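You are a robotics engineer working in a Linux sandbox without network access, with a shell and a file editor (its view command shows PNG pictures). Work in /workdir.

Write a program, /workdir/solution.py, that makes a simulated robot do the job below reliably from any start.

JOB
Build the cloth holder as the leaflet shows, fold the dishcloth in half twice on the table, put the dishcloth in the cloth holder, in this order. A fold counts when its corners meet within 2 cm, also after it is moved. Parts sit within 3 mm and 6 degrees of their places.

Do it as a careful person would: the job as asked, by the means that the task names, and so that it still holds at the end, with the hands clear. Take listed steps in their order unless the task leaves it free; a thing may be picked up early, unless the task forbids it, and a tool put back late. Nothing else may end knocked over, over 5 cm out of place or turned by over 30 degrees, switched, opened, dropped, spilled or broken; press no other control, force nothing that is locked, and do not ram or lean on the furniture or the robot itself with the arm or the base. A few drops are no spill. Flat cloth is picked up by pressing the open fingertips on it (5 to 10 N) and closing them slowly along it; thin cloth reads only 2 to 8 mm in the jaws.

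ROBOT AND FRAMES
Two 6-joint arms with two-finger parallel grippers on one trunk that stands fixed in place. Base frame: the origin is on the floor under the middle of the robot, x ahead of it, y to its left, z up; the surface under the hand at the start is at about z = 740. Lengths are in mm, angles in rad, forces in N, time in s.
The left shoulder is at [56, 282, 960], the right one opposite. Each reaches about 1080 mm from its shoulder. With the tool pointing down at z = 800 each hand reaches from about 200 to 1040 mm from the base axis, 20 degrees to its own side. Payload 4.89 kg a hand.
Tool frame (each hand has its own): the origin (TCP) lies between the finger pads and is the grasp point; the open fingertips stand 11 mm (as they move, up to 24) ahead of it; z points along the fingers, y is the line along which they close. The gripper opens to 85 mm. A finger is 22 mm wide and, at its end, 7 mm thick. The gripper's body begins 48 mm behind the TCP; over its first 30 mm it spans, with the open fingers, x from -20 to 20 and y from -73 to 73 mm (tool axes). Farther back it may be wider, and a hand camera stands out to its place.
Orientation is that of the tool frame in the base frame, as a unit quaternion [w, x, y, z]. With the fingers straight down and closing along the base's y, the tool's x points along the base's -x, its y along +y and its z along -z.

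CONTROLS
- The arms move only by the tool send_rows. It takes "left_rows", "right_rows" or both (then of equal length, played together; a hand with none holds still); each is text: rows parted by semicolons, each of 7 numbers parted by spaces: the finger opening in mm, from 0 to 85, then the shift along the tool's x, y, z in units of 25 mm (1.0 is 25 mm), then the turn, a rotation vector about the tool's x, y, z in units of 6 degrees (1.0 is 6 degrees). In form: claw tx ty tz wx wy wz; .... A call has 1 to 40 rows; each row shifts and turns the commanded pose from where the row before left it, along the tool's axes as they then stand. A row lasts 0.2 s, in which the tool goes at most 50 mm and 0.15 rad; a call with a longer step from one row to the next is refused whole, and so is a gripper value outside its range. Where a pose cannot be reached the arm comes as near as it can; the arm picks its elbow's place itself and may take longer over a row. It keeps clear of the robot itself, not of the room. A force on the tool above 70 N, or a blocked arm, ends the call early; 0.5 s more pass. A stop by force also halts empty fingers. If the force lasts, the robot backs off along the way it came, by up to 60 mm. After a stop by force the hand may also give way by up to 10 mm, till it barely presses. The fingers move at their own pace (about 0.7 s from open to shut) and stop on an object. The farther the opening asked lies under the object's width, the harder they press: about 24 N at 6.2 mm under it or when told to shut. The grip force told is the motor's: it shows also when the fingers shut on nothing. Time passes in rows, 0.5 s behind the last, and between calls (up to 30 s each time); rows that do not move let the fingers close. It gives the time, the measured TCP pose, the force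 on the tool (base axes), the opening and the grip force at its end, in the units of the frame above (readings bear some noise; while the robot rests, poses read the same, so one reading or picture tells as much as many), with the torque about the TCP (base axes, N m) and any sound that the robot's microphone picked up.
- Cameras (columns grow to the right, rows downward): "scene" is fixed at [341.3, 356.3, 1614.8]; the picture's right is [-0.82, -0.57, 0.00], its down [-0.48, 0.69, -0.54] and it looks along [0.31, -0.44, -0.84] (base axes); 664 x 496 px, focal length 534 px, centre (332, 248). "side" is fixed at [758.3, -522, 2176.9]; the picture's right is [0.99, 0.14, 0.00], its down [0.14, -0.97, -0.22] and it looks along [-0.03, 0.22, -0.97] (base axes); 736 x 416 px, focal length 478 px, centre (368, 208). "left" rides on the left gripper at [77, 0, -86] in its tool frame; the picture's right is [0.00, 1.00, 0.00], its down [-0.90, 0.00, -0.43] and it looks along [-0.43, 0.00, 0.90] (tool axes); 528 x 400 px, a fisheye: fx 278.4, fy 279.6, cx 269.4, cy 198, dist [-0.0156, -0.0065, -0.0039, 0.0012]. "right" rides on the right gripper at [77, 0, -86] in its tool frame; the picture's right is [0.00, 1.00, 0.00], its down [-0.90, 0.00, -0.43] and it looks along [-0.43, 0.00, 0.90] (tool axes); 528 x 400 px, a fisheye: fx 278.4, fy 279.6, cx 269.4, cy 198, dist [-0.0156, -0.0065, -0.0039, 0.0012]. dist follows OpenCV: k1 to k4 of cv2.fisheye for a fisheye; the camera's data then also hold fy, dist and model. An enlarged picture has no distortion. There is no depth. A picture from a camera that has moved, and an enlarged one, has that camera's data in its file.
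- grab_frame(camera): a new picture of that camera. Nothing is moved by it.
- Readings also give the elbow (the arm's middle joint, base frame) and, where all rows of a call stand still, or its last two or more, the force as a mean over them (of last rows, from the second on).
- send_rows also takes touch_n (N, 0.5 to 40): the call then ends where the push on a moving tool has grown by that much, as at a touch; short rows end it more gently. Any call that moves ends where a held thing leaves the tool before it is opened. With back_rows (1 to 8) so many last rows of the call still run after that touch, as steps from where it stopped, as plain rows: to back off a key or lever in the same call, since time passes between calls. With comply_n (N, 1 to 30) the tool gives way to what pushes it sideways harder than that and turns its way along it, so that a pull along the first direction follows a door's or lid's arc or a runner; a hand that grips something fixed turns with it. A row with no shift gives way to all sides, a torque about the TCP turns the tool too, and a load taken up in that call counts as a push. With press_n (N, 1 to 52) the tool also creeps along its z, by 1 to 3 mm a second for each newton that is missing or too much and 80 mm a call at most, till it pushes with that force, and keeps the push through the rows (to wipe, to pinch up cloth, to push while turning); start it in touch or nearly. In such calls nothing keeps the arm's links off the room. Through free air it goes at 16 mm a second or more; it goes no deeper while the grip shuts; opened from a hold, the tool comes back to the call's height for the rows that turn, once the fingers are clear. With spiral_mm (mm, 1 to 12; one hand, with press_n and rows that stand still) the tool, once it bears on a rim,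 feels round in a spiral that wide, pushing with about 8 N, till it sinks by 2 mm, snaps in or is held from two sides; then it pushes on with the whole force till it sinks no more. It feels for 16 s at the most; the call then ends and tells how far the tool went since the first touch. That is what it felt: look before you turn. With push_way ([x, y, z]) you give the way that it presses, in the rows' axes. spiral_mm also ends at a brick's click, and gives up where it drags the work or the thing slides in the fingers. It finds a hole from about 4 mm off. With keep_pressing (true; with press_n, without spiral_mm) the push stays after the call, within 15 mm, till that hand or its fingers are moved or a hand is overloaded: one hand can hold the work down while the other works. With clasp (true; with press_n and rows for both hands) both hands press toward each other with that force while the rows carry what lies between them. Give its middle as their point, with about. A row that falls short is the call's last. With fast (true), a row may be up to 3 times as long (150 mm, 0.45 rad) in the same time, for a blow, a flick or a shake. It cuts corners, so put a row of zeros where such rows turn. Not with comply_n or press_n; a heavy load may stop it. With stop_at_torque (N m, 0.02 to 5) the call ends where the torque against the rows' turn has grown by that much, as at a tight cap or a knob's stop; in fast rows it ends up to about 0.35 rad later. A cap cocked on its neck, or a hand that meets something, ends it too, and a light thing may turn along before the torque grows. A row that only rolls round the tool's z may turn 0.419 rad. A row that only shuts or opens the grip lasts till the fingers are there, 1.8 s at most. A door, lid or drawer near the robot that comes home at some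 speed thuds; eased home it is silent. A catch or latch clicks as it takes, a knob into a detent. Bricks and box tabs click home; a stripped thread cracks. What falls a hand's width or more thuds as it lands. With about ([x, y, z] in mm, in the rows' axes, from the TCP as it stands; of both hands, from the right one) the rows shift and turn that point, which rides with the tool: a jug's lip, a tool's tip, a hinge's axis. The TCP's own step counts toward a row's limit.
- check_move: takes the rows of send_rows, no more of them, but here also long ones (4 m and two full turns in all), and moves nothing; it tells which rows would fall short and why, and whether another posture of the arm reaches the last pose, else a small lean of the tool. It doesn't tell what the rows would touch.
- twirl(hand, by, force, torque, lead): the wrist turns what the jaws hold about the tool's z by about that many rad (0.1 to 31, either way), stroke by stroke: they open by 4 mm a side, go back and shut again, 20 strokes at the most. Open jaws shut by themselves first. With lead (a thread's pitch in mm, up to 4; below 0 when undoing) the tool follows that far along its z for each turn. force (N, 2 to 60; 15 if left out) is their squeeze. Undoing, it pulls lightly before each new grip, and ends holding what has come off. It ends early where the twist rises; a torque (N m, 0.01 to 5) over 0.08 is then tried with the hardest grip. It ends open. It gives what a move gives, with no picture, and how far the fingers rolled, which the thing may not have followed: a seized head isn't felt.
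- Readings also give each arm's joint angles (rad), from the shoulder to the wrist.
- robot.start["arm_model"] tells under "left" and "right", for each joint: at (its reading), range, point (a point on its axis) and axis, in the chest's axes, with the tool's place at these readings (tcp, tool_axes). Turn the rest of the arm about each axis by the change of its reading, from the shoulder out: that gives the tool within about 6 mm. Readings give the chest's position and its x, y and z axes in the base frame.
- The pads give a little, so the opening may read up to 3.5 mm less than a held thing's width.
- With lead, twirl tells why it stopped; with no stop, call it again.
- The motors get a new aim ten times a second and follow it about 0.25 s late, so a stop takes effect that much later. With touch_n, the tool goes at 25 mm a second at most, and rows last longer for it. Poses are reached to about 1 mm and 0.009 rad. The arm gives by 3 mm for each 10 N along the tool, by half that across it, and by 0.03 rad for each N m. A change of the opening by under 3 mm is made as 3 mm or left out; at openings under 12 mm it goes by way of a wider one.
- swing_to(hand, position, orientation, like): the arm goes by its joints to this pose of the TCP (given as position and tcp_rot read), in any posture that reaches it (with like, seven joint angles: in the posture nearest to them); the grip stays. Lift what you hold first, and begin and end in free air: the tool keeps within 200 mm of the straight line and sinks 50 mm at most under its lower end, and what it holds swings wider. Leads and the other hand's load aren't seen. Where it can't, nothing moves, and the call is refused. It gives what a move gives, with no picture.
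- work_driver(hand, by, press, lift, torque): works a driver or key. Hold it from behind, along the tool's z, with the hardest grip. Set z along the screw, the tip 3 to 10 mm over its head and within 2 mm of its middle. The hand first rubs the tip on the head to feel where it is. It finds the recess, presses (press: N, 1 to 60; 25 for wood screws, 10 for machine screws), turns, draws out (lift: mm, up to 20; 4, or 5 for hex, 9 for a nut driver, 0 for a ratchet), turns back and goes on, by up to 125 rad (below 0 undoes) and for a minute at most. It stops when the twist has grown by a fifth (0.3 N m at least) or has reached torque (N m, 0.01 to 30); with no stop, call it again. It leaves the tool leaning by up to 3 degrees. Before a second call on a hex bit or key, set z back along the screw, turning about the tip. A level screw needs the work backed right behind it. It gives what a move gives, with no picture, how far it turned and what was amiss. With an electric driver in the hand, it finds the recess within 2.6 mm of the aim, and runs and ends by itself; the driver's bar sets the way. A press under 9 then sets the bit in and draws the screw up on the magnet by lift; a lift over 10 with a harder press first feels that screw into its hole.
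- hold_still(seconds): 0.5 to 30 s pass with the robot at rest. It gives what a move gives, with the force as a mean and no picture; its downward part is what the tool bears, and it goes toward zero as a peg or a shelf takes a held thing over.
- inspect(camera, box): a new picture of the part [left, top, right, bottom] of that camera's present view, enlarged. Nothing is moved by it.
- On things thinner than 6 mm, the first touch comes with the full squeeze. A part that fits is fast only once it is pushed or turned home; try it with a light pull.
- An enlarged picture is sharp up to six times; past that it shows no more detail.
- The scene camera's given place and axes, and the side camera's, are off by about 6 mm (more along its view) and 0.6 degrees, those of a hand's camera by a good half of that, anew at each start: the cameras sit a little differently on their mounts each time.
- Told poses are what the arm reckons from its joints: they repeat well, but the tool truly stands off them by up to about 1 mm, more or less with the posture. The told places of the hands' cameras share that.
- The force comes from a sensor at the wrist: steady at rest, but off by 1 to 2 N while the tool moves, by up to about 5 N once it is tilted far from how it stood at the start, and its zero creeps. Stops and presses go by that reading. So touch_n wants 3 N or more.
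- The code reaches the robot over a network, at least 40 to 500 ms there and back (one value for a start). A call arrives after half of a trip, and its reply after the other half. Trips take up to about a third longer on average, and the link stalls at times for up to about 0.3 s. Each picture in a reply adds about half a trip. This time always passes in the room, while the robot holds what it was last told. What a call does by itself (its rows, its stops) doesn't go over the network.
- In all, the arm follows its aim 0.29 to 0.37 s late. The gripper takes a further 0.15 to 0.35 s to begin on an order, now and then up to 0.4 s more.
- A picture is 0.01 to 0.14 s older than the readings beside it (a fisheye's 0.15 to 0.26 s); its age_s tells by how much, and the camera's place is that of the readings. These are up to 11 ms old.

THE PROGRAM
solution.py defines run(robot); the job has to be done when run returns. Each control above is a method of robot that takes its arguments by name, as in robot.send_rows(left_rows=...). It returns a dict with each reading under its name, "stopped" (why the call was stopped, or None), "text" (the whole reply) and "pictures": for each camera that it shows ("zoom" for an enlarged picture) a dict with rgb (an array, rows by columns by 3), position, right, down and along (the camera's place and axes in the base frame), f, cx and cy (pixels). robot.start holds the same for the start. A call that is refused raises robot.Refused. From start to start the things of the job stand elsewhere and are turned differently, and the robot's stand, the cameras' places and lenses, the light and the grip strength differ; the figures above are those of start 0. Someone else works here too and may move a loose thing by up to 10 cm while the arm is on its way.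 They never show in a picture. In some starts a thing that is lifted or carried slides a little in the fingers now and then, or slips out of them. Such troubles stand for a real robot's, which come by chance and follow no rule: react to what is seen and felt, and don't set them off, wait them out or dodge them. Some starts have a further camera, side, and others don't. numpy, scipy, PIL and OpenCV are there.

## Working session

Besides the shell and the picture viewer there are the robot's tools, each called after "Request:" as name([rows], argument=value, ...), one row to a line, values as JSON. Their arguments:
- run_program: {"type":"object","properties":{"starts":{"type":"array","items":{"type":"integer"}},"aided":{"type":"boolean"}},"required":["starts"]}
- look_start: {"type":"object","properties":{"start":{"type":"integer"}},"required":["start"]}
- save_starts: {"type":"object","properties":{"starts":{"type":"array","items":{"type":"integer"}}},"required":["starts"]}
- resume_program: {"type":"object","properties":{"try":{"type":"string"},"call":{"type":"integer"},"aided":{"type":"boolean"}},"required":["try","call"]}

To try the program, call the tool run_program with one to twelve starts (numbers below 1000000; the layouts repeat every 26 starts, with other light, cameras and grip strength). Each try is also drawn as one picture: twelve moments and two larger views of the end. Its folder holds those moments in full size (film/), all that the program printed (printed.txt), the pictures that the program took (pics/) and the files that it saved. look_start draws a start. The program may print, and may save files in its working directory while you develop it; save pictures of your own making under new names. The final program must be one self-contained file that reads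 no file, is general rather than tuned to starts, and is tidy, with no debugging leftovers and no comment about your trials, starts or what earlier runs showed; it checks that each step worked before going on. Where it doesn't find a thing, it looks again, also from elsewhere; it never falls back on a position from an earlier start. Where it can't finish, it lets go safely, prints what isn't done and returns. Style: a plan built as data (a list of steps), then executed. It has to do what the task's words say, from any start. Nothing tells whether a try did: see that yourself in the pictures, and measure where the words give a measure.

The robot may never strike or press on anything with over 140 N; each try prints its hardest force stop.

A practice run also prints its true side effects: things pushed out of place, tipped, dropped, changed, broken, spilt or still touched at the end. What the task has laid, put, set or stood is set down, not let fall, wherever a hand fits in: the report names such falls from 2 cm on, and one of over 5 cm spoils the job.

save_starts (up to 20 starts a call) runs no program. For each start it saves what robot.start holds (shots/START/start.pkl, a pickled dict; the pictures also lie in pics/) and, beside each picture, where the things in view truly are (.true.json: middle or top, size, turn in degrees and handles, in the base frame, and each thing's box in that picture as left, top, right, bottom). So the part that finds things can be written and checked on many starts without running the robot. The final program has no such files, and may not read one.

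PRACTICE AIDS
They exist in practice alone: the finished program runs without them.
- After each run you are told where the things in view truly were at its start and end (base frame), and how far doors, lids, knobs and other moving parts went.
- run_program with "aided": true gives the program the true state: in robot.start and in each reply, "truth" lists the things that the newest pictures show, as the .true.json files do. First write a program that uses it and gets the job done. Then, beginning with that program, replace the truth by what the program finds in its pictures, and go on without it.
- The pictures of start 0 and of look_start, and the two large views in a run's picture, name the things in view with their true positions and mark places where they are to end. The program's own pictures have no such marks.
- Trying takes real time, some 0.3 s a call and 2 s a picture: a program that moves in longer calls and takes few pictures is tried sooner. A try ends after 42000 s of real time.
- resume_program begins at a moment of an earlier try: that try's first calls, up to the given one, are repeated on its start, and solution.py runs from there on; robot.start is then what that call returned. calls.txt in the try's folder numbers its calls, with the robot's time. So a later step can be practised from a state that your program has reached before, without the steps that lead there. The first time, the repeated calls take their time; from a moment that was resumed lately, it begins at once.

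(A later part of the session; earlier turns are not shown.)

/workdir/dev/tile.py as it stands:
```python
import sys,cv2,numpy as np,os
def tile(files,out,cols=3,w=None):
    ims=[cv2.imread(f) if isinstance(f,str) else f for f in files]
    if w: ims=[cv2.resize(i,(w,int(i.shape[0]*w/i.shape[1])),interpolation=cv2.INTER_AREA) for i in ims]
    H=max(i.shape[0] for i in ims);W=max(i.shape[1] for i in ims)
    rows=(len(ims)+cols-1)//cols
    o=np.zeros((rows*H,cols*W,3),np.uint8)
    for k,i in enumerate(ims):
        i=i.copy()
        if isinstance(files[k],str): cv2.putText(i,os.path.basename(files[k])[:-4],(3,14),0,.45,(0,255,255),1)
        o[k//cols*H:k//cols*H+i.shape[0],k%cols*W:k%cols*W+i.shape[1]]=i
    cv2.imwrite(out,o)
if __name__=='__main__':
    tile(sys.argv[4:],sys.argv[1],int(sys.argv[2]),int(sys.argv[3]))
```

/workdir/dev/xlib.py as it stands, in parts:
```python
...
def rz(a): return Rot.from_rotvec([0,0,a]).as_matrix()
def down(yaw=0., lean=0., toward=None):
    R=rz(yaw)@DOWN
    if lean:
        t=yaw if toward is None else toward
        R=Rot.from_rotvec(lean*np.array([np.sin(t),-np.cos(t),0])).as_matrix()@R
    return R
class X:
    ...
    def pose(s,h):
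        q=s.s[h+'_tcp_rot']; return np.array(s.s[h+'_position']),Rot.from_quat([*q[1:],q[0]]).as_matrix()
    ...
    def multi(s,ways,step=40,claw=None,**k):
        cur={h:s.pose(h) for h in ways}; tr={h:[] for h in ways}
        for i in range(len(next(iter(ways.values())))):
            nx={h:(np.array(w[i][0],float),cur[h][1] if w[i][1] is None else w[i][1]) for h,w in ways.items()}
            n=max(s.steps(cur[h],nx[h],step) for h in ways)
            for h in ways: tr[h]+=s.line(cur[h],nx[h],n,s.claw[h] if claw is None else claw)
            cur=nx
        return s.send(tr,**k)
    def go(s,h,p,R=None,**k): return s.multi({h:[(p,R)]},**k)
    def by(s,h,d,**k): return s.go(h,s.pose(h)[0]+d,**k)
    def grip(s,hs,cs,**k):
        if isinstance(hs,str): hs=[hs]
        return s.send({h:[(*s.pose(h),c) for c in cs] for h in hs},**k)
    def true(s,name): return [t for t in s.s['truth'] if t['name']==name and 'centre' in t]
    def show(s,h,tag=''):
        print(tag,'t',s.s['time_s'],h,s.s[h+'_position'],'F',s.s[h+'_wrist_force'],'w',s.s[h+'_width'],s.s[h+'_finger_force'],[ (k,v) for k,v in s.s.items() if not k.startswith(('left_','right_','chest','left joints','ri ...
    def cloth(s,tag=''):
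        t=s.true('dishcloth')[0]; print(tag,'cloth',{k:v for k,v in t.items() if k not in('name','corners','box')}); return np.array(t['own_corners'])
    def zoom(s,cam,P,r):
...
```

View /workdir/view/a.png

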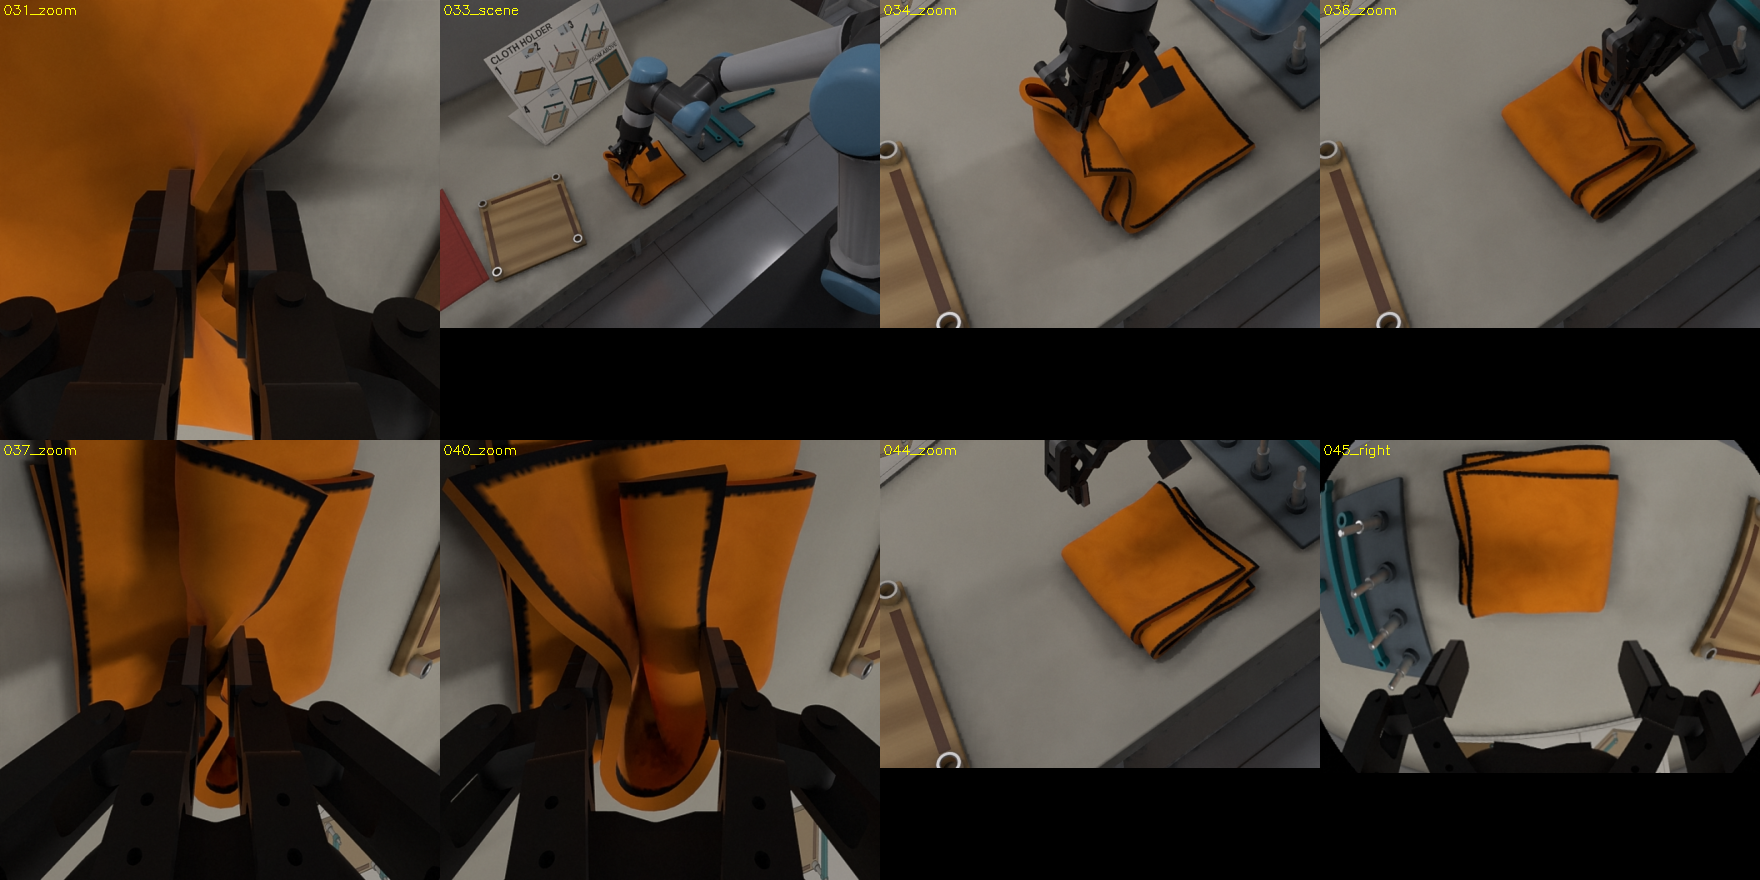

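```bash
cd /workdir
tail -3 runs/007_start16/calls.txt
cat > dev/e5.py <<'E'
def run(robot):
    x=X(robot); t0=time.time()
    C=x.cloth()
    inset,op=45,60
    x.multi({'right':[([560,-480,1000],down(0))]})
    h='left'
    a=np.array([585,-112-inset+op/2,740])
    R=down(0)
    x.multi({h:[(a+[0,0,160],R),(a+[0,0,70],R)]},claw=op)
    robot.grab_frame(camera=h)
    x.by(h,[0,0,-50],step=3,touch_n=5); x.show(h,'touch')
    x.grip(h,[op]*3+list(np.linspace(op,0,9)[1:])+[0,0],press_n=9); x.show(h,'pinch'); C=x.cloth()
    robot.inspect(camera=h,box=[120,130,420,350])
    x.by(h,[0,-20,70],step=10); x.cloth()
    x.zoom('scene',x.pose(h)[0]-[0,0,60],200)
    x.by(h,[0,0,160],step=15); x.cloth(); x.show(h)
    x.zoom('scene',x.pose(h)[0]-[0,0,90],200)
    b=x.true('cloth holder')[0]; yaw=np.radians(b['yaw']+90); c=np.array(b['centre']); Q=rz(yaw)
    R=down(yaw-np.pi/2)
    x.go(h,c+Q@[60,0,240],R,step=20); x.cloth(); x.show(h)
    robot.grab_frame(camera=h)
    L=125
    x.go(h,c+Q@[60,0,24+L+10],R,step=15); x.cloth(); 
    x.zoom('scene',c+[0,0,50],220)
    for T in (np.linspace(0,.5,6)[1:],np.linspace(.5,1,6)[1:]):
        x.multi({h:[(c+Q@[60-L*np.sin(t*np.pi/2),0,24+8+(L-8)*np.cos(t*np.pi/2)],R) for t in T]},step=10); x.cloth(); x.show(h)
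        x.zoom('scene',c+[0,0,50],220)
    x.grip(h,[15,30,45,60,60]); x.cloth()
    x.by(h,[0,0,80],step=10); x.cloth()
    x.go(h,c+[40,0,170],down(0),claw=85); x.cloth()
    x.zoom('scene',c+[0,0,50],220)
    robot.grab_frame(camera=h)
    print(time.time()-t0)
E
cat dev/xlib.py dev/e5.py > solution.py
```

```text
34 61.9 s send_rows
35 62.1 s inspect
36 62.4 s grab_frame
```

Request:
resume_program(try="007_start16", call=34, aided=true)

```text
start 16: the program ran to its end; ended at 108 s after 24 calls; force stops 0; side effects: none; picture: runs/009_start16/film.png
truly, at the start (base frame, mm): cloth holder middle [649.0, 183.0, 754.0], turned -103.0 degrees; corner post middle [555.0, -355.0, 784.0], turned -90.0 degrees; corner post middle [615.0, -355.0, 784.0], turned -90.0 degrees; corner post middle [675.0, -355.0, 784.0], turned -90.0 degrees; corner post middle [735.0, -355.0, 784.0], turned -90.0 degrees; holder rail middle [604.0, -611.0, 754.0], turned -11.0 degrees; holder rail middle [591.0, -457.0, 757.0], turned 89.0 degrees; holder rail middle [645.0, -415.0, 757.0], turned -90.0 degrees; dishcloth middle [656.0, -131.0, 743.0], its own corners [[501.0, 27.0, 743.0], [498.0, -275.0, 745.0], [802.0, -283.0, 743.0], [804.0, 19.0, 743.0]], 100% lying open; table top [845.0, -140.0, 740.0], turned 90.0 degrees; cloth holder top [649.0, 183.0, 754.0], turned -103.0 degrees; rail board middle [645.0, -440.0, 750.0], turned -90.0 degrees
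truly, at the end (base frame, mm): cloth holder middle [649.0, 183.0, 754.0], turned -103.0 degrees; corner post middle [555.0, -355.0, 784.0], turned -90.0 degrees; corner post middle [615.0, -355.0, 784.0], turned -90.0 degrees; corner post middle [675.0, -355.0, 784.0], turned -90.0 degrees; corner post middle [735.0, -355.0, 784.0], turned -90.0 degrees; holder rail middle [604.0, -611.0, 754.0], turned -11.0 degrees; holder rail middle [591.0, -457.0, 757.0], turned 89.0 degrees; holder rail middle [645.0, -415.0, 757.0], turned -90.0 degrees; dishcloth middle [601.0, 188.0, 771.0], its own corners [[610.0, 263.0, 757.0], [722.0, 205.0, 757.0], [660.0, 248.0, 757.0], [670.0, 237.0, 758.0]], 29% lying open; table top [845.0, -140.0, 740.0], turned 90.0 degrees; cloth holder top [649.0, 183.0, 754.0], turned -103.0 degrees; rail board middle [645.0, -440.0, 750.0], turned -90.0 degrees; red t-shirt middle [745.0, 566.0, 742.0], its own corners (two of the hem, then the upper outer ends) [[578.0, 335.0, 742.0], [911.0, 335.0, 742.0], [997.0, 681.0, 743.0], [493.0, 681.0, 743.0]], the middle of its top edge [745.0, 769.0, 742.0], 100% lying open
as the tool got
touch t 73.0 left [585.1, -127.6, 772.4] F [-0.6, -0.3, 3.9] w 60.0 0.4 [('stopped in row 16 (left hand)', "the force on the tool changed by as much as was asked; the commanded pose now lies on the row's line, as far along as the tool got")]
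pinch t 77.9 left [585.3, -128.3, 776.3] F [0.3, -0.5, 9.5] w 12.1 40.3 []
 cloth {'centre': [585.0, -167.0, 754.0], 'top_z': 781.0, 'own_corners': [[520.0, -229.0, 762.0], [518.0, -233.0, 743.0], [502.0, -228.0, 749.0], [517.0, -245.0, 752.0]], 'lies_open': 0.24}
 cloth {'centre': [584.0, -171.0, 785.0], 'top_z': 846.0, 'own_corners': [[516.0, -218.0, 760.0], [515.0, -218.0, 743.0], [500.0, -212.0, 747.0], [512.0, -231.0, 750.0]], 'lies_open': 0.19}
 cloth {'centre': [586.0, -155.0, 934.0], 'top_z': 1006.0, 'own_corners': [[516.0, -174.0, 888.0], [542.0, -131.0, 840.0], [506.0, -154.0, 868.0], [516.0, -169.0, 862.0]], 'lies_open': 0.11}
 t 84.1 left [585.1, -147.4, 1001.1] F [-0.6, -0.8, -1.0] w 11.6 38.6 []
 cloth {'centre': [703.0, 170.0, 924.0], 'top_z': 998.0, 'own_corners': [[679.0, 242.0, 882.0], [741.0, 217.0, 827.0], [703.0, 239.0, 856.0], [698.0, 232.0, 851.0]], 'lies_open': 0.11}
 t 88.6 left [708.2, 169.7, 993.5] F [-0.7, -1.1, 0.2] w 10.9 36.5 []
 cloth {'centre': [703.0, 169.0, 844.0], 'top_z': 917.0, 'own_corners': [[677.0, 241.0, 801.0], [746.0, 215.0, 757.0], [700.0, 237.0, 776.0], [696.0, 232.0, 771.0]], 'lies_open': 0.12}
 cloth {'centre': [628.0, 185.0, 806.0], 'top_z': 873.0, 'own_corners': [[602.0, 263.0, 757.0], [731.0, 201.0, 757.0], [660.0, 248.0, 757.0], [665.0, 239.0, 758.0]], 'lies_open': 0.2}
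 t 94.1 left [620.8, 189.4, 868.9] F [-0.2, -0.4, 0.5] w 10.9 36.6 []
 cloth {'centre': [609.0, 187.0, 772.0], 'top_z': 809.0, 'own_corners': [[610.0, 263.0, 757.0], [726.0, 201.0, 757.0], [660.0, 248.0, 757.0], [668.0, 238.0, 758.0]], 'lies_open': 0.24}
 t 97.2 left [586.0, 197.5, 793.8] F [-4.6, 0.8, 18.9] w 10.9 36.7 []
 cloth {'centre': [609.0, 187.0, 774.0], 'top_z': 811.0, 'own_corners': [[610.0, 263.0, 757.0], [727.0, 200.0, 757.0], [660.0, 248.0, 757.0], [671.0, 237.0, 757.0]], 'lies_open': 0.26}
 cloth {'centre': [601.0, 188.0, 771.0], 'top_z': 797.0, 'own_corners': [[610.0, 263.0, 757.0], [722.0, 205.0, 757.0], [660.0, 248.0, 757.0], [670.0, 237.0, 758.0]], 'lies_open': 0.29}
 cloth {'centre': [601.0, 188.0, 771.0], 'top_z': 797.0, 'own_corners': [[610.0, 263.0, 757.0], [722.0, 205.0, 757.0], [660.0, 248.0, 757.0], [670.0, 237.0, 758.0]], 'lies_open': 0.29}
187.97580337524414
```

```bash
cd /workdir; python3 dev/tile.py view/a.png 4 440 $(ls runs/009_start16/pics/*.png | grep -v scene | tail -10)
```

```text
(no output)
```

View /workdir/view/a.png

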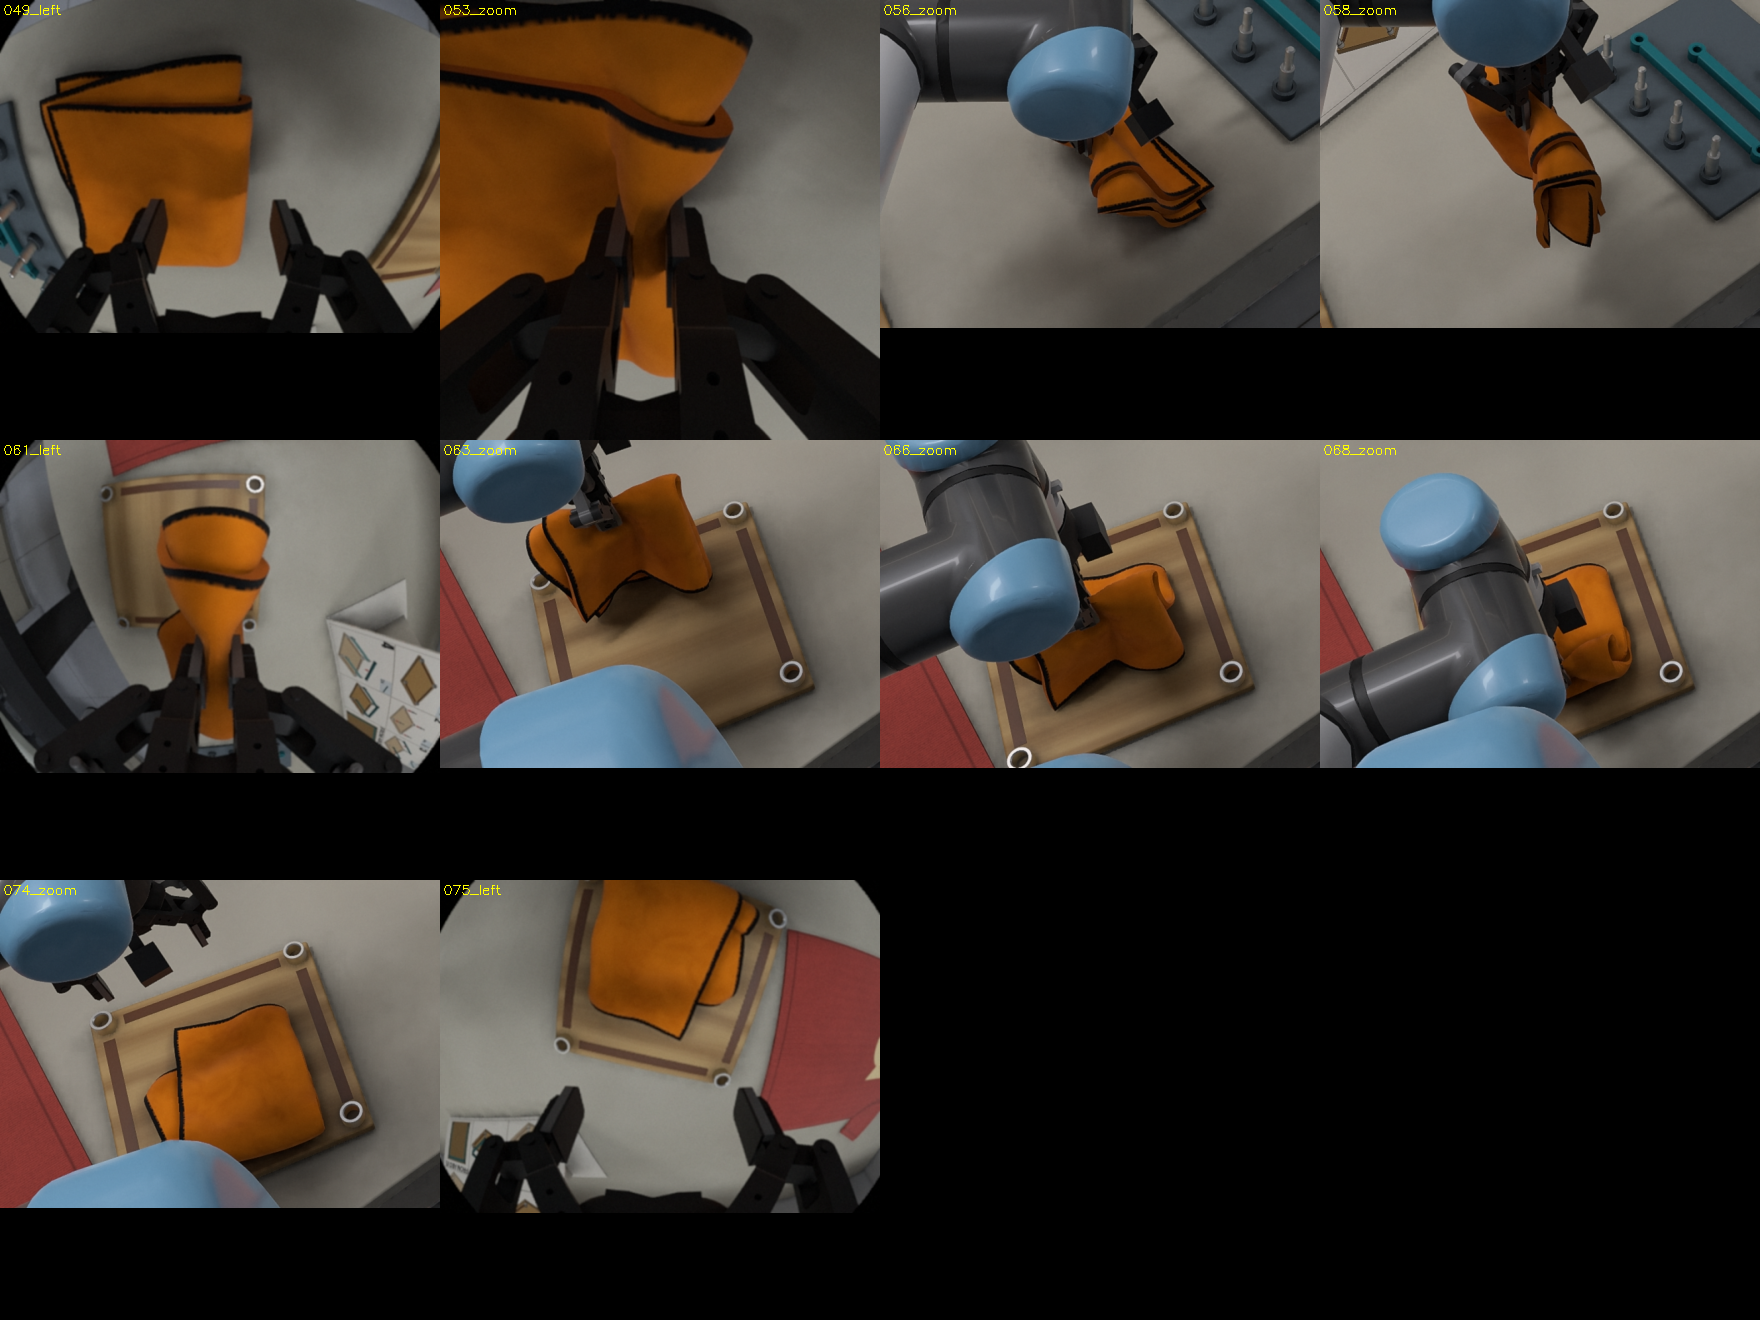

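```bash
cd /workdir
cat > dev/e6.py <<'E'
def run(robot):
    x=X(robot); t0=time.time()
    C=x.cloth()
    inset,op=45,60
    x.multi({'right':[([560,-520,1000],down(0))]})
    h='left'
    a=np.array([570,-262+inset-op/2,740])
    R=down(0)
    x.multi({h:[(a+[0,0,160],R),(a+[0,0,60],R)]},claw=op)
    robot.grab_frame(camera=h)
    x.by(h,[0,0,-40],step=3,touch_n=5); x.show(h,'touch')
    x.grip(h,[op]*3+list(np.linspace(op,0,9)[1:])+[0,0],press_n=9); x.show(h,'pinch'); C=x.cloth()
    robot.inspect(camera=h,box=[120,130,420,350])
    x.by(h,[0,20,70],step=15); x.cloth()
    x.zoom('scene',x.pose(h)[0]-[0,0,60],200)
    x.by(h,[0,60,160],step=25); x.cloth(); x.show(h)
    x.zoom('scene',x.pose(h)[0]-[0,0,90],200)
    b=x.true('cloth holder')[0]; yaw=np.radians(b['yaw']+90); c=np.array(b['centre']); Q=rz(yaw)
    R=down(yaw-np.pi/2)
    x.go(h,c+Q@[70,0,240],R,step=30); x.cloth(); x.show(h)
    robot.grab_frame(camera=h)
    L=125
    x.go(h,c+Q@[70,0,24+L+10],R,step=20); x.cloth(); 
    x.zoom('scene',c+[0,0,50],220)
    for T in (np.linspace(0,.5,6)[1:],np.linspace(.5,1,6)[1:]):
        x.multi({h:[(c+Q@[70-L*np.sin(t*np.pi/2),0,24+14+(L-14)*np.cos(t*np.pi/2)],R) for t in T]},step=20); x.cloth(); x.show(h)
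        x.zoom('scene',c+[0,0,50],220)
    x.grip(h,[15,30,45,60,60]); x.cloth()
    robot.grab_frame(camera=h)
    x.by(h,[0,0,80],step=15); x.cloth()
    x.go(h,c+[20,0,170],down(0),claw=85); x.cloth()
    x.zoom('scene',c+[0,0,50],220)
    robot.grab_frame(camera=h)
    print(time.time()-t0)
E
cat dev/xlib.py dev/e6.py > solution.py
```

```text
(no output)
```

Request:
resume_program(try="007_start16", call=34, aided=true)

```text
start 16: the program ran to its end; ended at 102 s after 25 calls; force stops 0; side effects: none; picture: runs/010_start16/film.png
truly, at the start (base frame, mm): cloth holder middle [649.0, 183.0, 754.0], turned -103.0 degrees; corner post middle [555.0, -355.0, 784.0], turned -90.0 degrees; corner post middle [615.0, -355.0, 784.0], turned -90.0 degrees; corner post middle [675.0, -355.0, 784.0], turned -90.0 degrees; corner post middle [735.0, -355.0, 784.0], turned -90.0 degrees; holder rail middle [604.0, -611.0, 754.0], turned -11.0 degrees; holder rail middle [591.0, -457.0, 757.0], turned 89.0 degrees; holder rail middle [645.0, -415.0, 757.0], turned -90.0 degrees; dishcloth middle [656.0, -131.0, 743.0], its own corners [[501.0, 27.0, 743.0], [498.0, -275.0, 745.0], [802.0, -283.0, 743.0], [804.0, 19.0, 743.0]], 100% lying open; table top [845.0, -140.0, 740.0], turned 90.0 degrees; cloth holder top [649.0, 183.0, 754.0], turned -103.0 degrees; rail board middle [645.0, -440.0, 750.0], turned -90.0 degrees
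truly, at the end (base frame, mm): cloth holder middle [649.0, 183.0, 754.0], turned -103.0 degrees; corner post middle [555.0, -355.0, 784.0], turned -90.0 degrees; corner post middle [615.0, -355.0, 784.0], turned -90.0 degrees; corner post middle [675.0, -355.0, 784.0], turned -90.0 degrees; corner post middle [735.0, -355.0, 784.0], turned -90.0 degrees; holder rail middle [604.0, -611.0, 754.0], turned -11.0 degrees; holder rail middle [591.0, -457.0, 757.0], turned 89.0 degrees; holder rail middle [645.0, -415.0, 757.0], turned -90.0 degrees; dishcloth middle [643.0, 164.0, 770.0], its own corners [[599.0, 252.0, 767.0], [636.0, 207.0, 757.0], [573.0, 249.0, 757.0], [564.0, 253.0, 762.0]], 29% lying open; table top [845.0, -140.0, 740.0], turned 90.0 degrees; cloth holder top [649.0, 183.0, 754.0], turned -103.0 degrees; rail board middle [645.0, -440.0, 750.0], turned -90.0 degrees; red t-shirt middle [745.0, 566.0, 742.0], its own corners (two of the hem, then the upper outer ends) [[578.0, 335.0, 742.0], [911.0, 335.0, 742.0], [997.0, 681.0, 743.0], [493.0, 681.0, 743.0]], the middle of its top edge [745.0, 769.0, 742.0], 100% lying open
ong as the tool got
touch t 73.2 left [571.3, -246.5, 772.5] F [-1.1, -0.5, 3.4] w 60.0 0.7 [('stopped in row 13 (left hand)', "the force on the tool changed by as much as was asked; the commanded pose now lies on the row's line, as far along as the tool got")]
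pinch t 77.2 left [572.1, -245.6, 776.6] F [0.7, 1.2, 9.7] w 7.7 35.5 []
 cloth {'centre': [584.0, -206.0, 754.0], 'top_z': 786.0, 'own_corners': [[529.0, -265.0, 778.0], [531.0, -278.0, 746.0], [524.0, -277.0, 750.0], [533.0, -282.0, 778.0]], 'lies_open': 0.26}
 cloth {'centre': [583.0, -200.0, 778.0], 'top_z': 849.0, 'own_corners': [[526.0, -243.0, 839.0], [521.0, -279.0, 745.0], [521.0, -255.0, 821.0], [531.0, -260.0, 846.0]], 'lies_open': 0.25}
 cloth {'centre': [581.0, -166.0, 913.0], 'top_z': 1009.0, 'own_corners': [[524.0, -180.0, 1000.0], [515.0, -240.0, 807.0], [516.0, -188.0, 985.0], [528.0, -195.0, 1009.0]], 'lies_open': 0.12}
 t 82.1 left [571.3, -166.1, 1002.0] F [-0.5, -0.5, -0.2] w 7.1 32.8 []
 cloth {'centre': [718.0, 152.0, 903.0], 'top_z': 1000.0, 'own_corners': [[719.0, 213.0, 995.0], [687.0, 237.0, 793.0], [709.0, 226.0, 967.0], [704.0, 220.0, 999.0]], 'lies_open': 0.11}
 t 85.8 left [718.5, 166.7, 994.4] F [-1.6, -0.9, 0.0] w 6.8 31.2 []
 cloth {'centre': [716.0, 148.0, 826.0], 'top_z': 917.0, 'own_corners': [[717.0, 214.0, 913.0], [637.0, 207.0, 760.0], [706.0, 227.0, 885.0], [702.0, 221.0, 917.0]], 'lies_open': 0.17}
 cloth {'centre': [661.0, 161.0, 799.0], 'top_z': 875.0, 'own_corners': [[632.0, 233.0, 871.0], [636.0, 207.0, 759.0], [615.0, 244.0, 842.0], [620.0, 243.0, 873.0]], 'lies_open': 0.22}
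 t 90.0 left [630.7, 186.6, 871.0] F [-0.3, -0.9, 0.7] w 6.8 31.2 []
 cloth {'centre': [642.0, 165.0, 771.0], 'top_z': 802.0, 'own_corners': [[595.0, 243.0, 795.0], [636.0, 207.0, 756.0], [574.0, 248.0, 762.0], [579.0, 250.0, 797.0]], 'lies_open': 0.27}
 t 92.1 left [596.2, 196.4, 794.1] F [-1.0, 2.8, 7.0] w 6.8 31.1 []
 cloth {'centre': [644.0, 164.0, 770.0], 'top_z': 792.0, 'own_corners': [[596.0, 247.0, 768.0], [637.0, 207.0, 757.0], [573.0, 249.0, 757.0], [564.0, 252.0, 765.0]], 'lies_open': 0.29}
 cloth {'centre': [643.0, 164.0, 770.0], 'top_z': 791.0, 'own_corners': [[599.0, 252.0, 767.0], [636.0, 207.0, 757.0], [573.0, 249.0, 757.0], [564.0, 253.0, 762.0]], 'lies_open': 0.29}
 cloth {'centre': [643.0, 164.0, 770.0], 'top_z': 791.0, 'own_corners': [[599.0, 252.0, 767.0], [636.0, 207.0, 757.0], [573.0, 249.0, 757.0], [564.0, 253.0, 762.0]], 'lies_open': 0.29}
135.6748971939087
```

```bash
cd /workdir; python3 dev/tile.py view/a.png 4 400 $(ls runs/010_start16/pics/*.png | grep -v scene | tail -11)
```

```text
(no output)
```

View /workdir/view/a.png

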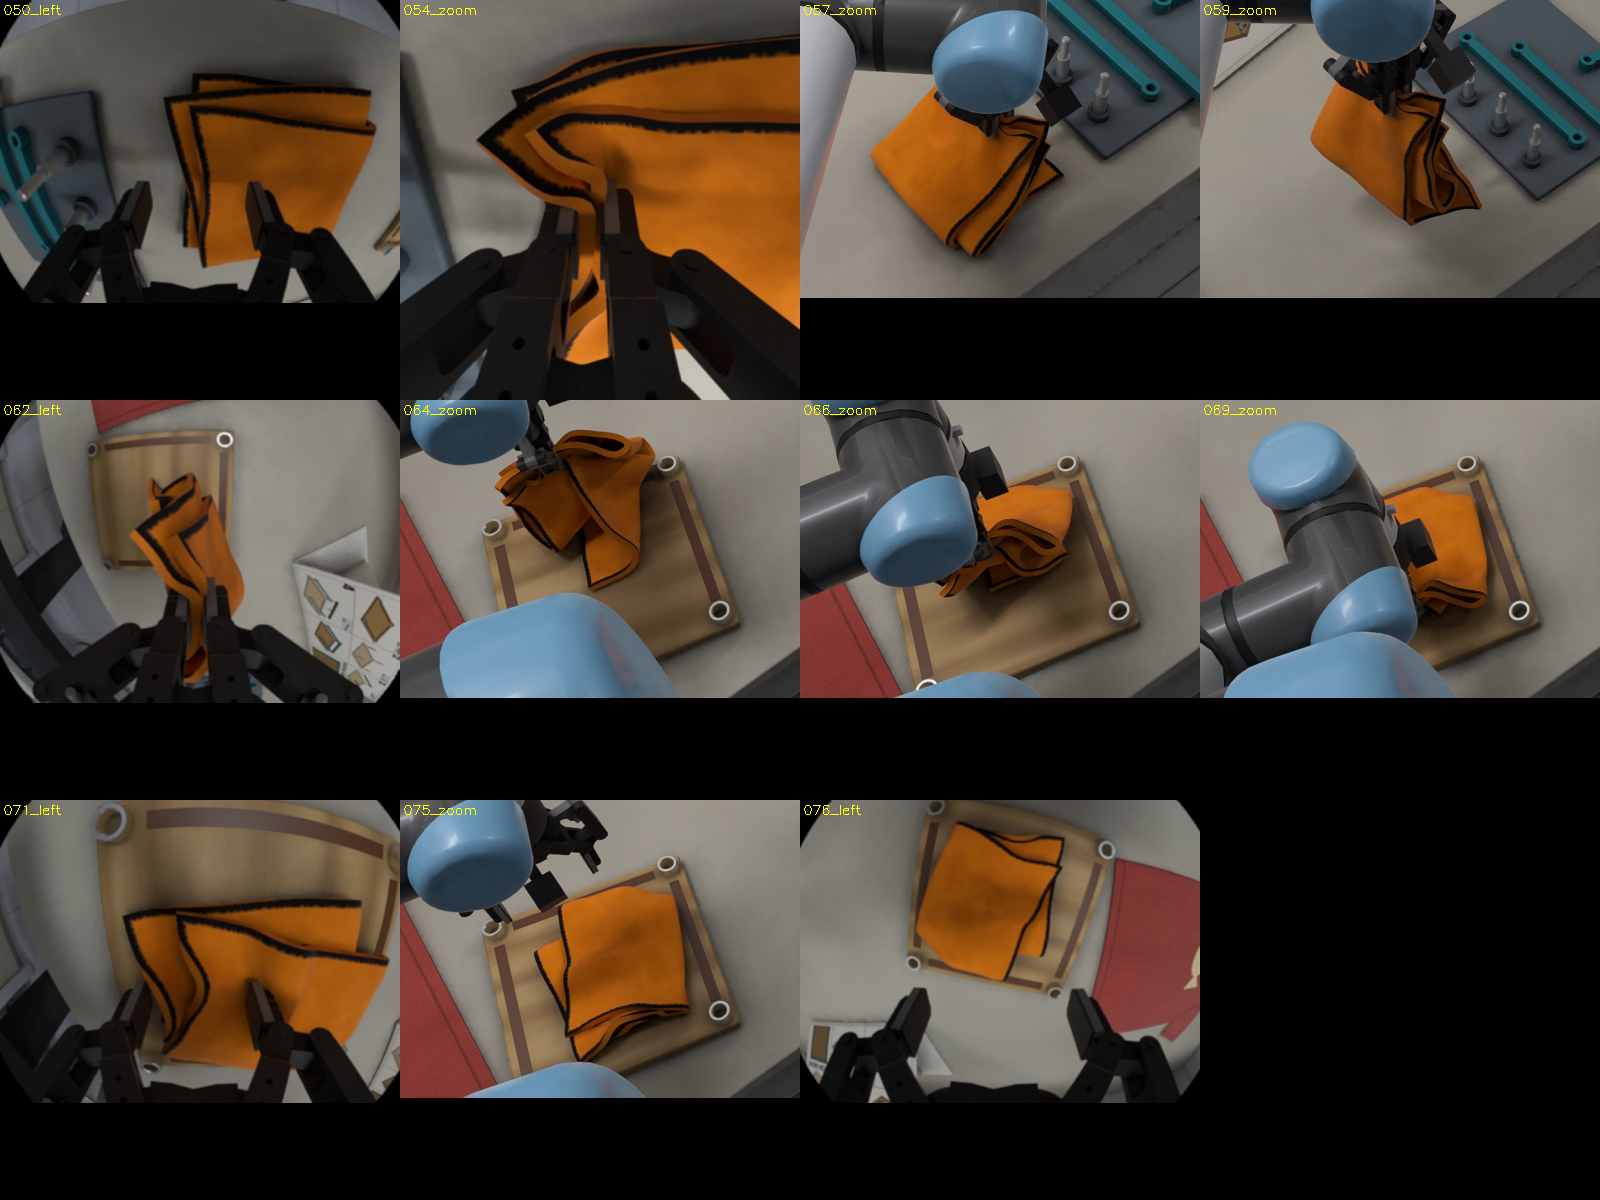

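```bash
cd /workdir
cat > dev/e7.py <<'E'
def run(robot):
    x=X(robot); t0=time.time()
    C=x.cloth()
    x.multi({'right':[([560,-560,1000],down(0))]})
    h='left'; edge=455
    a=np.array([590,-190,740])
    R=down(0)
    x.multi({h:[(a+[0,0,160],R),(a+[0,0,50],R)]},claw=70)
    x.by(h,[0,0,-40],step=3,touch_n=4); x.show(h,'touch')
    x.grip(h,[70]*3,press_n=4); x.show(h,'press')
    x.by(h,[edge-35-515,60,0],step=8,press_n=4); x.show(h,'drag'); x.cloth()
    x.by(h,[0,0,100],step=20); C=x.cloth()
    robot.grab_frame(camera=h)
    R=down(-np.pi/2,np.pi/4,0)
    tip=np.array([edge+2,C[:,1].mean()+62,752.])
    P=tip-R[:,2]*24
    x.multi({h:[(P+[-60,0,100],R),(P+[-60,0,0],R)]},claw=70); x.show(h); print(x.s['left_joint angles'])
    robot.grab_frame(camera=h)
    x.go(h,P,step=10); x.show(h); x.cloth()
    robot.grab_frame(camera=h)
    x.grip(h,[55,40,25,10,0,0]); x.show(h,'clamp'); x.cloth()
    robot.grab_frame(camera=h)
    x.by(h,[20,0,70],step=15); x.cloth()
    x.by(h,[70,0,160],step=25); x.cloth(); x.show(h)
    x.zoom('scene',x.pose(h)[0]-[0,0,90],200)
    b=x.true('cloth holder')[0]; yaw=np.radians(b['yaw']+90); c=np.array(b['centre']); Q=rz(yaw)
    R=Q@R
    def at(u,z): return c+Q@[u,0,z]-R[:,2]*24,R
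    x.go(h,*at(40,220),step=30); x.cloth(); x.show(h)
    robot.grab_frame(camera=h)
    x.go(h,*at(40,135),step=20); x.cloth(); 
    x.zoom('scene',c+[0,0,50],220)
    for T in (np.linspace(0,.5,6)[1:],np.linspace(.5,1,6)[1:]):
        x.multi({h:[at(40-95*np.sin(t*np.pi/2),12+113*np.cos(t*np.pi/2)) for t in T]},step=20); x.cloth(); x.show(h)
        robot.grab_frame(camera=h)
    x.multi({h:[(x.pose(h)[0]+[0,0,6],None)]},claw=30); x.grip(h,[30]); x.cloth(); x.show(h)
    robot.grab_frame(camera=h)
    x.by(h,Q@[-55,0,0],step=8); x.cloth(); x.show(h)
    x.by(h,Q@[-15,0,100],step=25); x.cloth()
    x.go(h,c+[20,0,170],down(0),claw=85); x.cloth()
    x.zoom('scene',c+[0,0,50],220)
    robot.grab_frame(camera=h)
    print(time.time()-t0)
E
cat dev/xlib.py dev/e7.py > solution.py
```

```text
(no output)
```

Request:
resume_program(try="007_start16", call=34, aided=true)

```text
start 16: the program ran to its end; ended at 120 s after 33 calls; force stops 0; side effects: none; picture: runs/011_start16/film.png
truly, at the start (base frame, mm): cloth holder middle [649.0, 183.0, 754.0], turned -103.0 degrees; corner post middle [555.0, -355.0, 784.0], turned -90.0 degrees; corner post middle [615.0, -355.0, 784.0], turned -90.0 degrees; corner post middle [675.0, -355.0, 784.0], turned -90.0 degrees; corner post middle [735.0, -355.0, 784.0], turned -90.0 degrees; holder rail middle [604.0, -611.0, 754.0], turned -11.0 degrees; holder rail middle [591.0, -457.0, 757.0], turned 89.0 degrees; holder rail middle [645.0, -415.0, 757.0], turned -90.0 degrees; dishcloth middle [656.0, -131.0, 743.0], its own corners [[501.0, 27.0, 743.0], [498.0, -275.0, 745.0], [802.0, -283.0, 743.0], [804.0, 19.0, 743.0]], 100% lying open; table top [845.0, -140.0, 740.0], turned 90.0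 degrees; cloth holder top [649.0, 183.0, 754.0], turned -103.0 degrees; rail board middle [645.0, -440.0, 750.0], turned -90.0 degrees
truly, at the end (base frame, mm): cloth holder middle [649.0, 183.0, 754.0], turned -103.0 degrees; corner post middle [555.0, -355.0, 784.0], turned -90.0 degrees; corner post middle [615.0, -355.0, 784.0], turned -90.0 degrees; corner post middle [675.0, -355.0, 784.0], turned -90.0 degrees; corner post middle [735.0, -355.0, 784.0], turned -90.0 degrees; holder rail middle [604.0, -611.0, 754.0], turned -11.0 degrees; holder rail middle [591.0, -457.0, 757.0], turned 89.0 degrees; holder rail middle [645.0, -415.0, 757.0], turned -90.0 degrees; dishcloth middle [590.0, 207.0, 769.0], its own corners [[510.0, 159.0, 769.0], [558.0, 146.0, 757.0], [503.0, 160.0, 745.0], [509.0, 143.0, 756.0]], 26% lying open; table top [845.0, -140.0, 740.0], turned 90.0 degrees; cloth holder top [649.0, 183.0, 754.0], turned -103.0 degrees; rail board middle [645.0, -440.0, 750.0], turned -90.0 degrees; red t-shirt middle [745.0, 566.0, 742.0], its own corners (two of the hem, then the upper outer ends) [[578.0, 335.0, 742.0], [911.0, 335.0, 742.0], [997.0, 681.0, 743.0], [493.0, 681.0, 743.0]], the middle of its top edge [745.0, 769.0, 742.0], 100% lying open
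1.8 []
 cloth {'centre': [489.0, -126.0, 754.0], 'top_z': 785.0, 'own_corners': [[438.0, -193.0, 785.0], [426.0, -189.0, 738.0], [417.0, -175.0, 753.0], [425.0, -194.0, 741.0]], 'lies_open': 0.26}
 cloth {'centre': [497.0, -126.0, 793.0], 'top_z': 856.0, 'own_corners': [[460.0, -192.0, 856.0], [442.0, -184.0, 806.0], [436.0, -170.0, 819.0], [443.0, -190.0, 809.0]], 'lies_open': 0.22}
 cloth {'centre': [555.0, -128.0, 946.0], 'top_z': 1016.0, 'own_corners': [[530.0, -192.0, 1016.0], [512.0, -184.0, 966.0], [506.0, -171.0, 980.0], [513.0, -191.0, 969.0]], 'lies_open': 0.15}
 t 98.7 left [530.6, -136.5, 998.8] F [-0.9, 0.2, -0.3] w 10.4 41.8 []
 cloth {'centre': [696.0, 182.0, 937.0], 'top_z': 1007.0, 'own_corners': [[658.0, 123.0, 1007.0], [645.0, 135.0, 954.0], [641.0, 151.0, 969.0], [644.0, 129.0, 957.0]], 'lies_open': 0.15}
 t 102.5 left [671.0, 178.2, 990.1] F [-1.3, 0.0, 0.3] w 10.4 41.9 []
 cloth {'centre': [696.0, 180.0, 853.0], 'top_z': 923.0, 'own_corners': [[658.0, 122.0, 923.0], [645.0, 134.0, 870.0], [642.0, 149.0, 885.0], [645.0, 127.0, 873.0]], 'lies_open': 0.14}
 cloth {'centre': [637.0, 197.0, 814.0], 'top_z': 881.0, 'own_corners': [[593.0, 139.0, 881.0], [580.0, 151.0, 828.0], [576.0, 167.0, 843.0], [579.0, 145.0, 831.0]], 'lies_open': 0.18}
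 t 106.7 left [606.2, 194.1, 864.0] F [-0.7, 0.0, 0.4] w 10.4 42.0 []
 cloth {'centre': [619.0, 200.0, 770.0], 'top_z': 798.0, 'own_corners': [[558.0, 147.0, 796.0], [560.0, 147.0, 757.0], [550.0, 168.0, 765.0], [555.0, 143.0, 758.0]], 'lies_open': 0.22}
 t 108.8 left [578.5, 198.3, 785.2] F [-2.5, 0.3, 9.0] w 10.4 42.0 []
 cloth {'centre': [621.0, 200.0, 771.0], 'top_z': 801.0, 'own_corners': [[559.0, 143.0, 792.0], [565.0, 144.0, 758.0], [549.0, 158.0, 761.0], [560.0, 134.0, 759.0]], 'lies_open': 0.24}
 t 111.6 left [578.7, 199.2, 788.7] F [-2.1, -0.2, 2.1] w 30.4 0.7 []
 cloth {'centre': [590.0, 206.0, 771.0], 'top_z': 797.0, 'own_corners': [[509.0, 157.0, 795.0], [558.0, 146.0, 757.0], [497.0, 166.0, 771.0], [505.0, 144.0, 768.0]], 'lies_open': 0.26}
 t 114.0 left [525.7, 211.0, 789.2] F [-0.3, 0.2, 1.2] w 30.4 0.3 []
 cloth {'centre': [590.0, 207.0, 769.0], 'top_z': 789.0, 'own_corners': [[510.0, 159.0, 769.0], [558.0, 146.0, 757.0], [503.0, 160.0, 745.0], [509.0, 143.0, 756.0]], 'lies_open': 0.26}
 cloth {'centre': [590.0, 207.0, 769.0], 'top_z': 789.0, 'own_corners': [[510.0, 159.0, 769.0], [558.0, 146.0, 757.0], [503.0, 160.0, 745.0], [509.0, 143.0, 756.0]], 'lies_open': 0.26}
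232.63404417037964
```

```bash
cd /workdir; head -14 runs/011_start16/printed.txt | cut -c1-230; python3 dev/tile.py view/a.png 4 440 $(ls runs/011_start16/pics/*.png | grep -v scene | tail -12)
```

```text
 cloth {'centre': [584.0, -185.0, 753.0], 'top_z': 781.0, 'own_corners': [[521.0, -252.0, 761.0], [518.0, -256.0, 743.0], [502.0, -251.0, 748.0], [517.0, -268.0, 752.0]], 'lies_open': 0.28}
  stopped: stopped in row 9 (left hand): the force on the tool changed by as much as was asked; the commanded pose now lies on the row's line, as far along as the tool got
touch t 72.0 left [590.8, -189.2, 772.4] F [-0.4, 0.6, 3.6] w 70.0 1.0 [('stopped in row 9 (left hand)', "the force on the tool changed by as much as was asked; the commanded pose now lies on the row's line, as far along as the to
press t 73.4 left [590.9, -189.2, 771.9] F [-1.1, 0.9, 3.9] w 70.0 0.8 []
drag t 77.1 left [496.8, -130.6, 771.8] F [1.2, -1.7, 3.9] w 70.0 1.9 []
 cloth {'centre': [491.0, -127.0, 751.0], 'top_z': 780.0, 'own_corners': [[428.0, -194.0, 759.0], [428.0, -198.0, 736.0], [411.0, -193.0, 737.0], [426.0, -210.0, 745.0]], 'lies_open': 0.28}
 cloth {'centre': [491.0, -127.0, 752.0], 'top_z': 781.0, 'own_corners': [[427.0, -194.0, 758.0], [428.0, -198.0, 735.0], [411.0, -193.0, 736.0], [425.0, -210.0, 745.0]], 'lies_open': 0.28}
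 t 83.1 left [380.4, -136.7, 768.5] F [-1.0, 0.2, 1.1] w 70.0 0.1 []
[1.075, 0.81, 0.0, 1.904, 3.157, 2.243, -0.653]
 t 85.4 left [440.2, -136.4, 768.5] F [-1.5, 0.2, 1.2] w 70.0 0.2 []
 cloth {'centre': [491.0, -126.0, 752.0], 'top_z': 781.0, 'own_corners': [[426.0, -194.0, 757.0], [429.0, -197.0, 732.0], [413.0, -190.0, 732.0], [425.0, -209.0, 743.0]], 'lies_open': 0.27}
clamp t 94.5 left [440.3, -137.0, 769.6] F [-0.6, 0.4, 4.3] w 10.9 41.8 []
 cloth {'centre': [489.0, -126.0, 754.0], 'top_z': 785.0, 'own_corners': [[438.0, -193.0, 785.0], [426.0, -189.0, 738.0], [417.0, -175.0, 753.0], [425.0, -194.0, 741.0]], 'lies_open': 0.26}
 cloth {'centre': [497.0, -126.0, 793.0], 'top_z': 856.0, 'own_corners': [[460.0, -192.0, 856.0], [442.0, -184.0, 806.0], [436.0, -170.0, 819.0], [443.0, -190.0, 809.0]], 'lies_open': 0.22}
```

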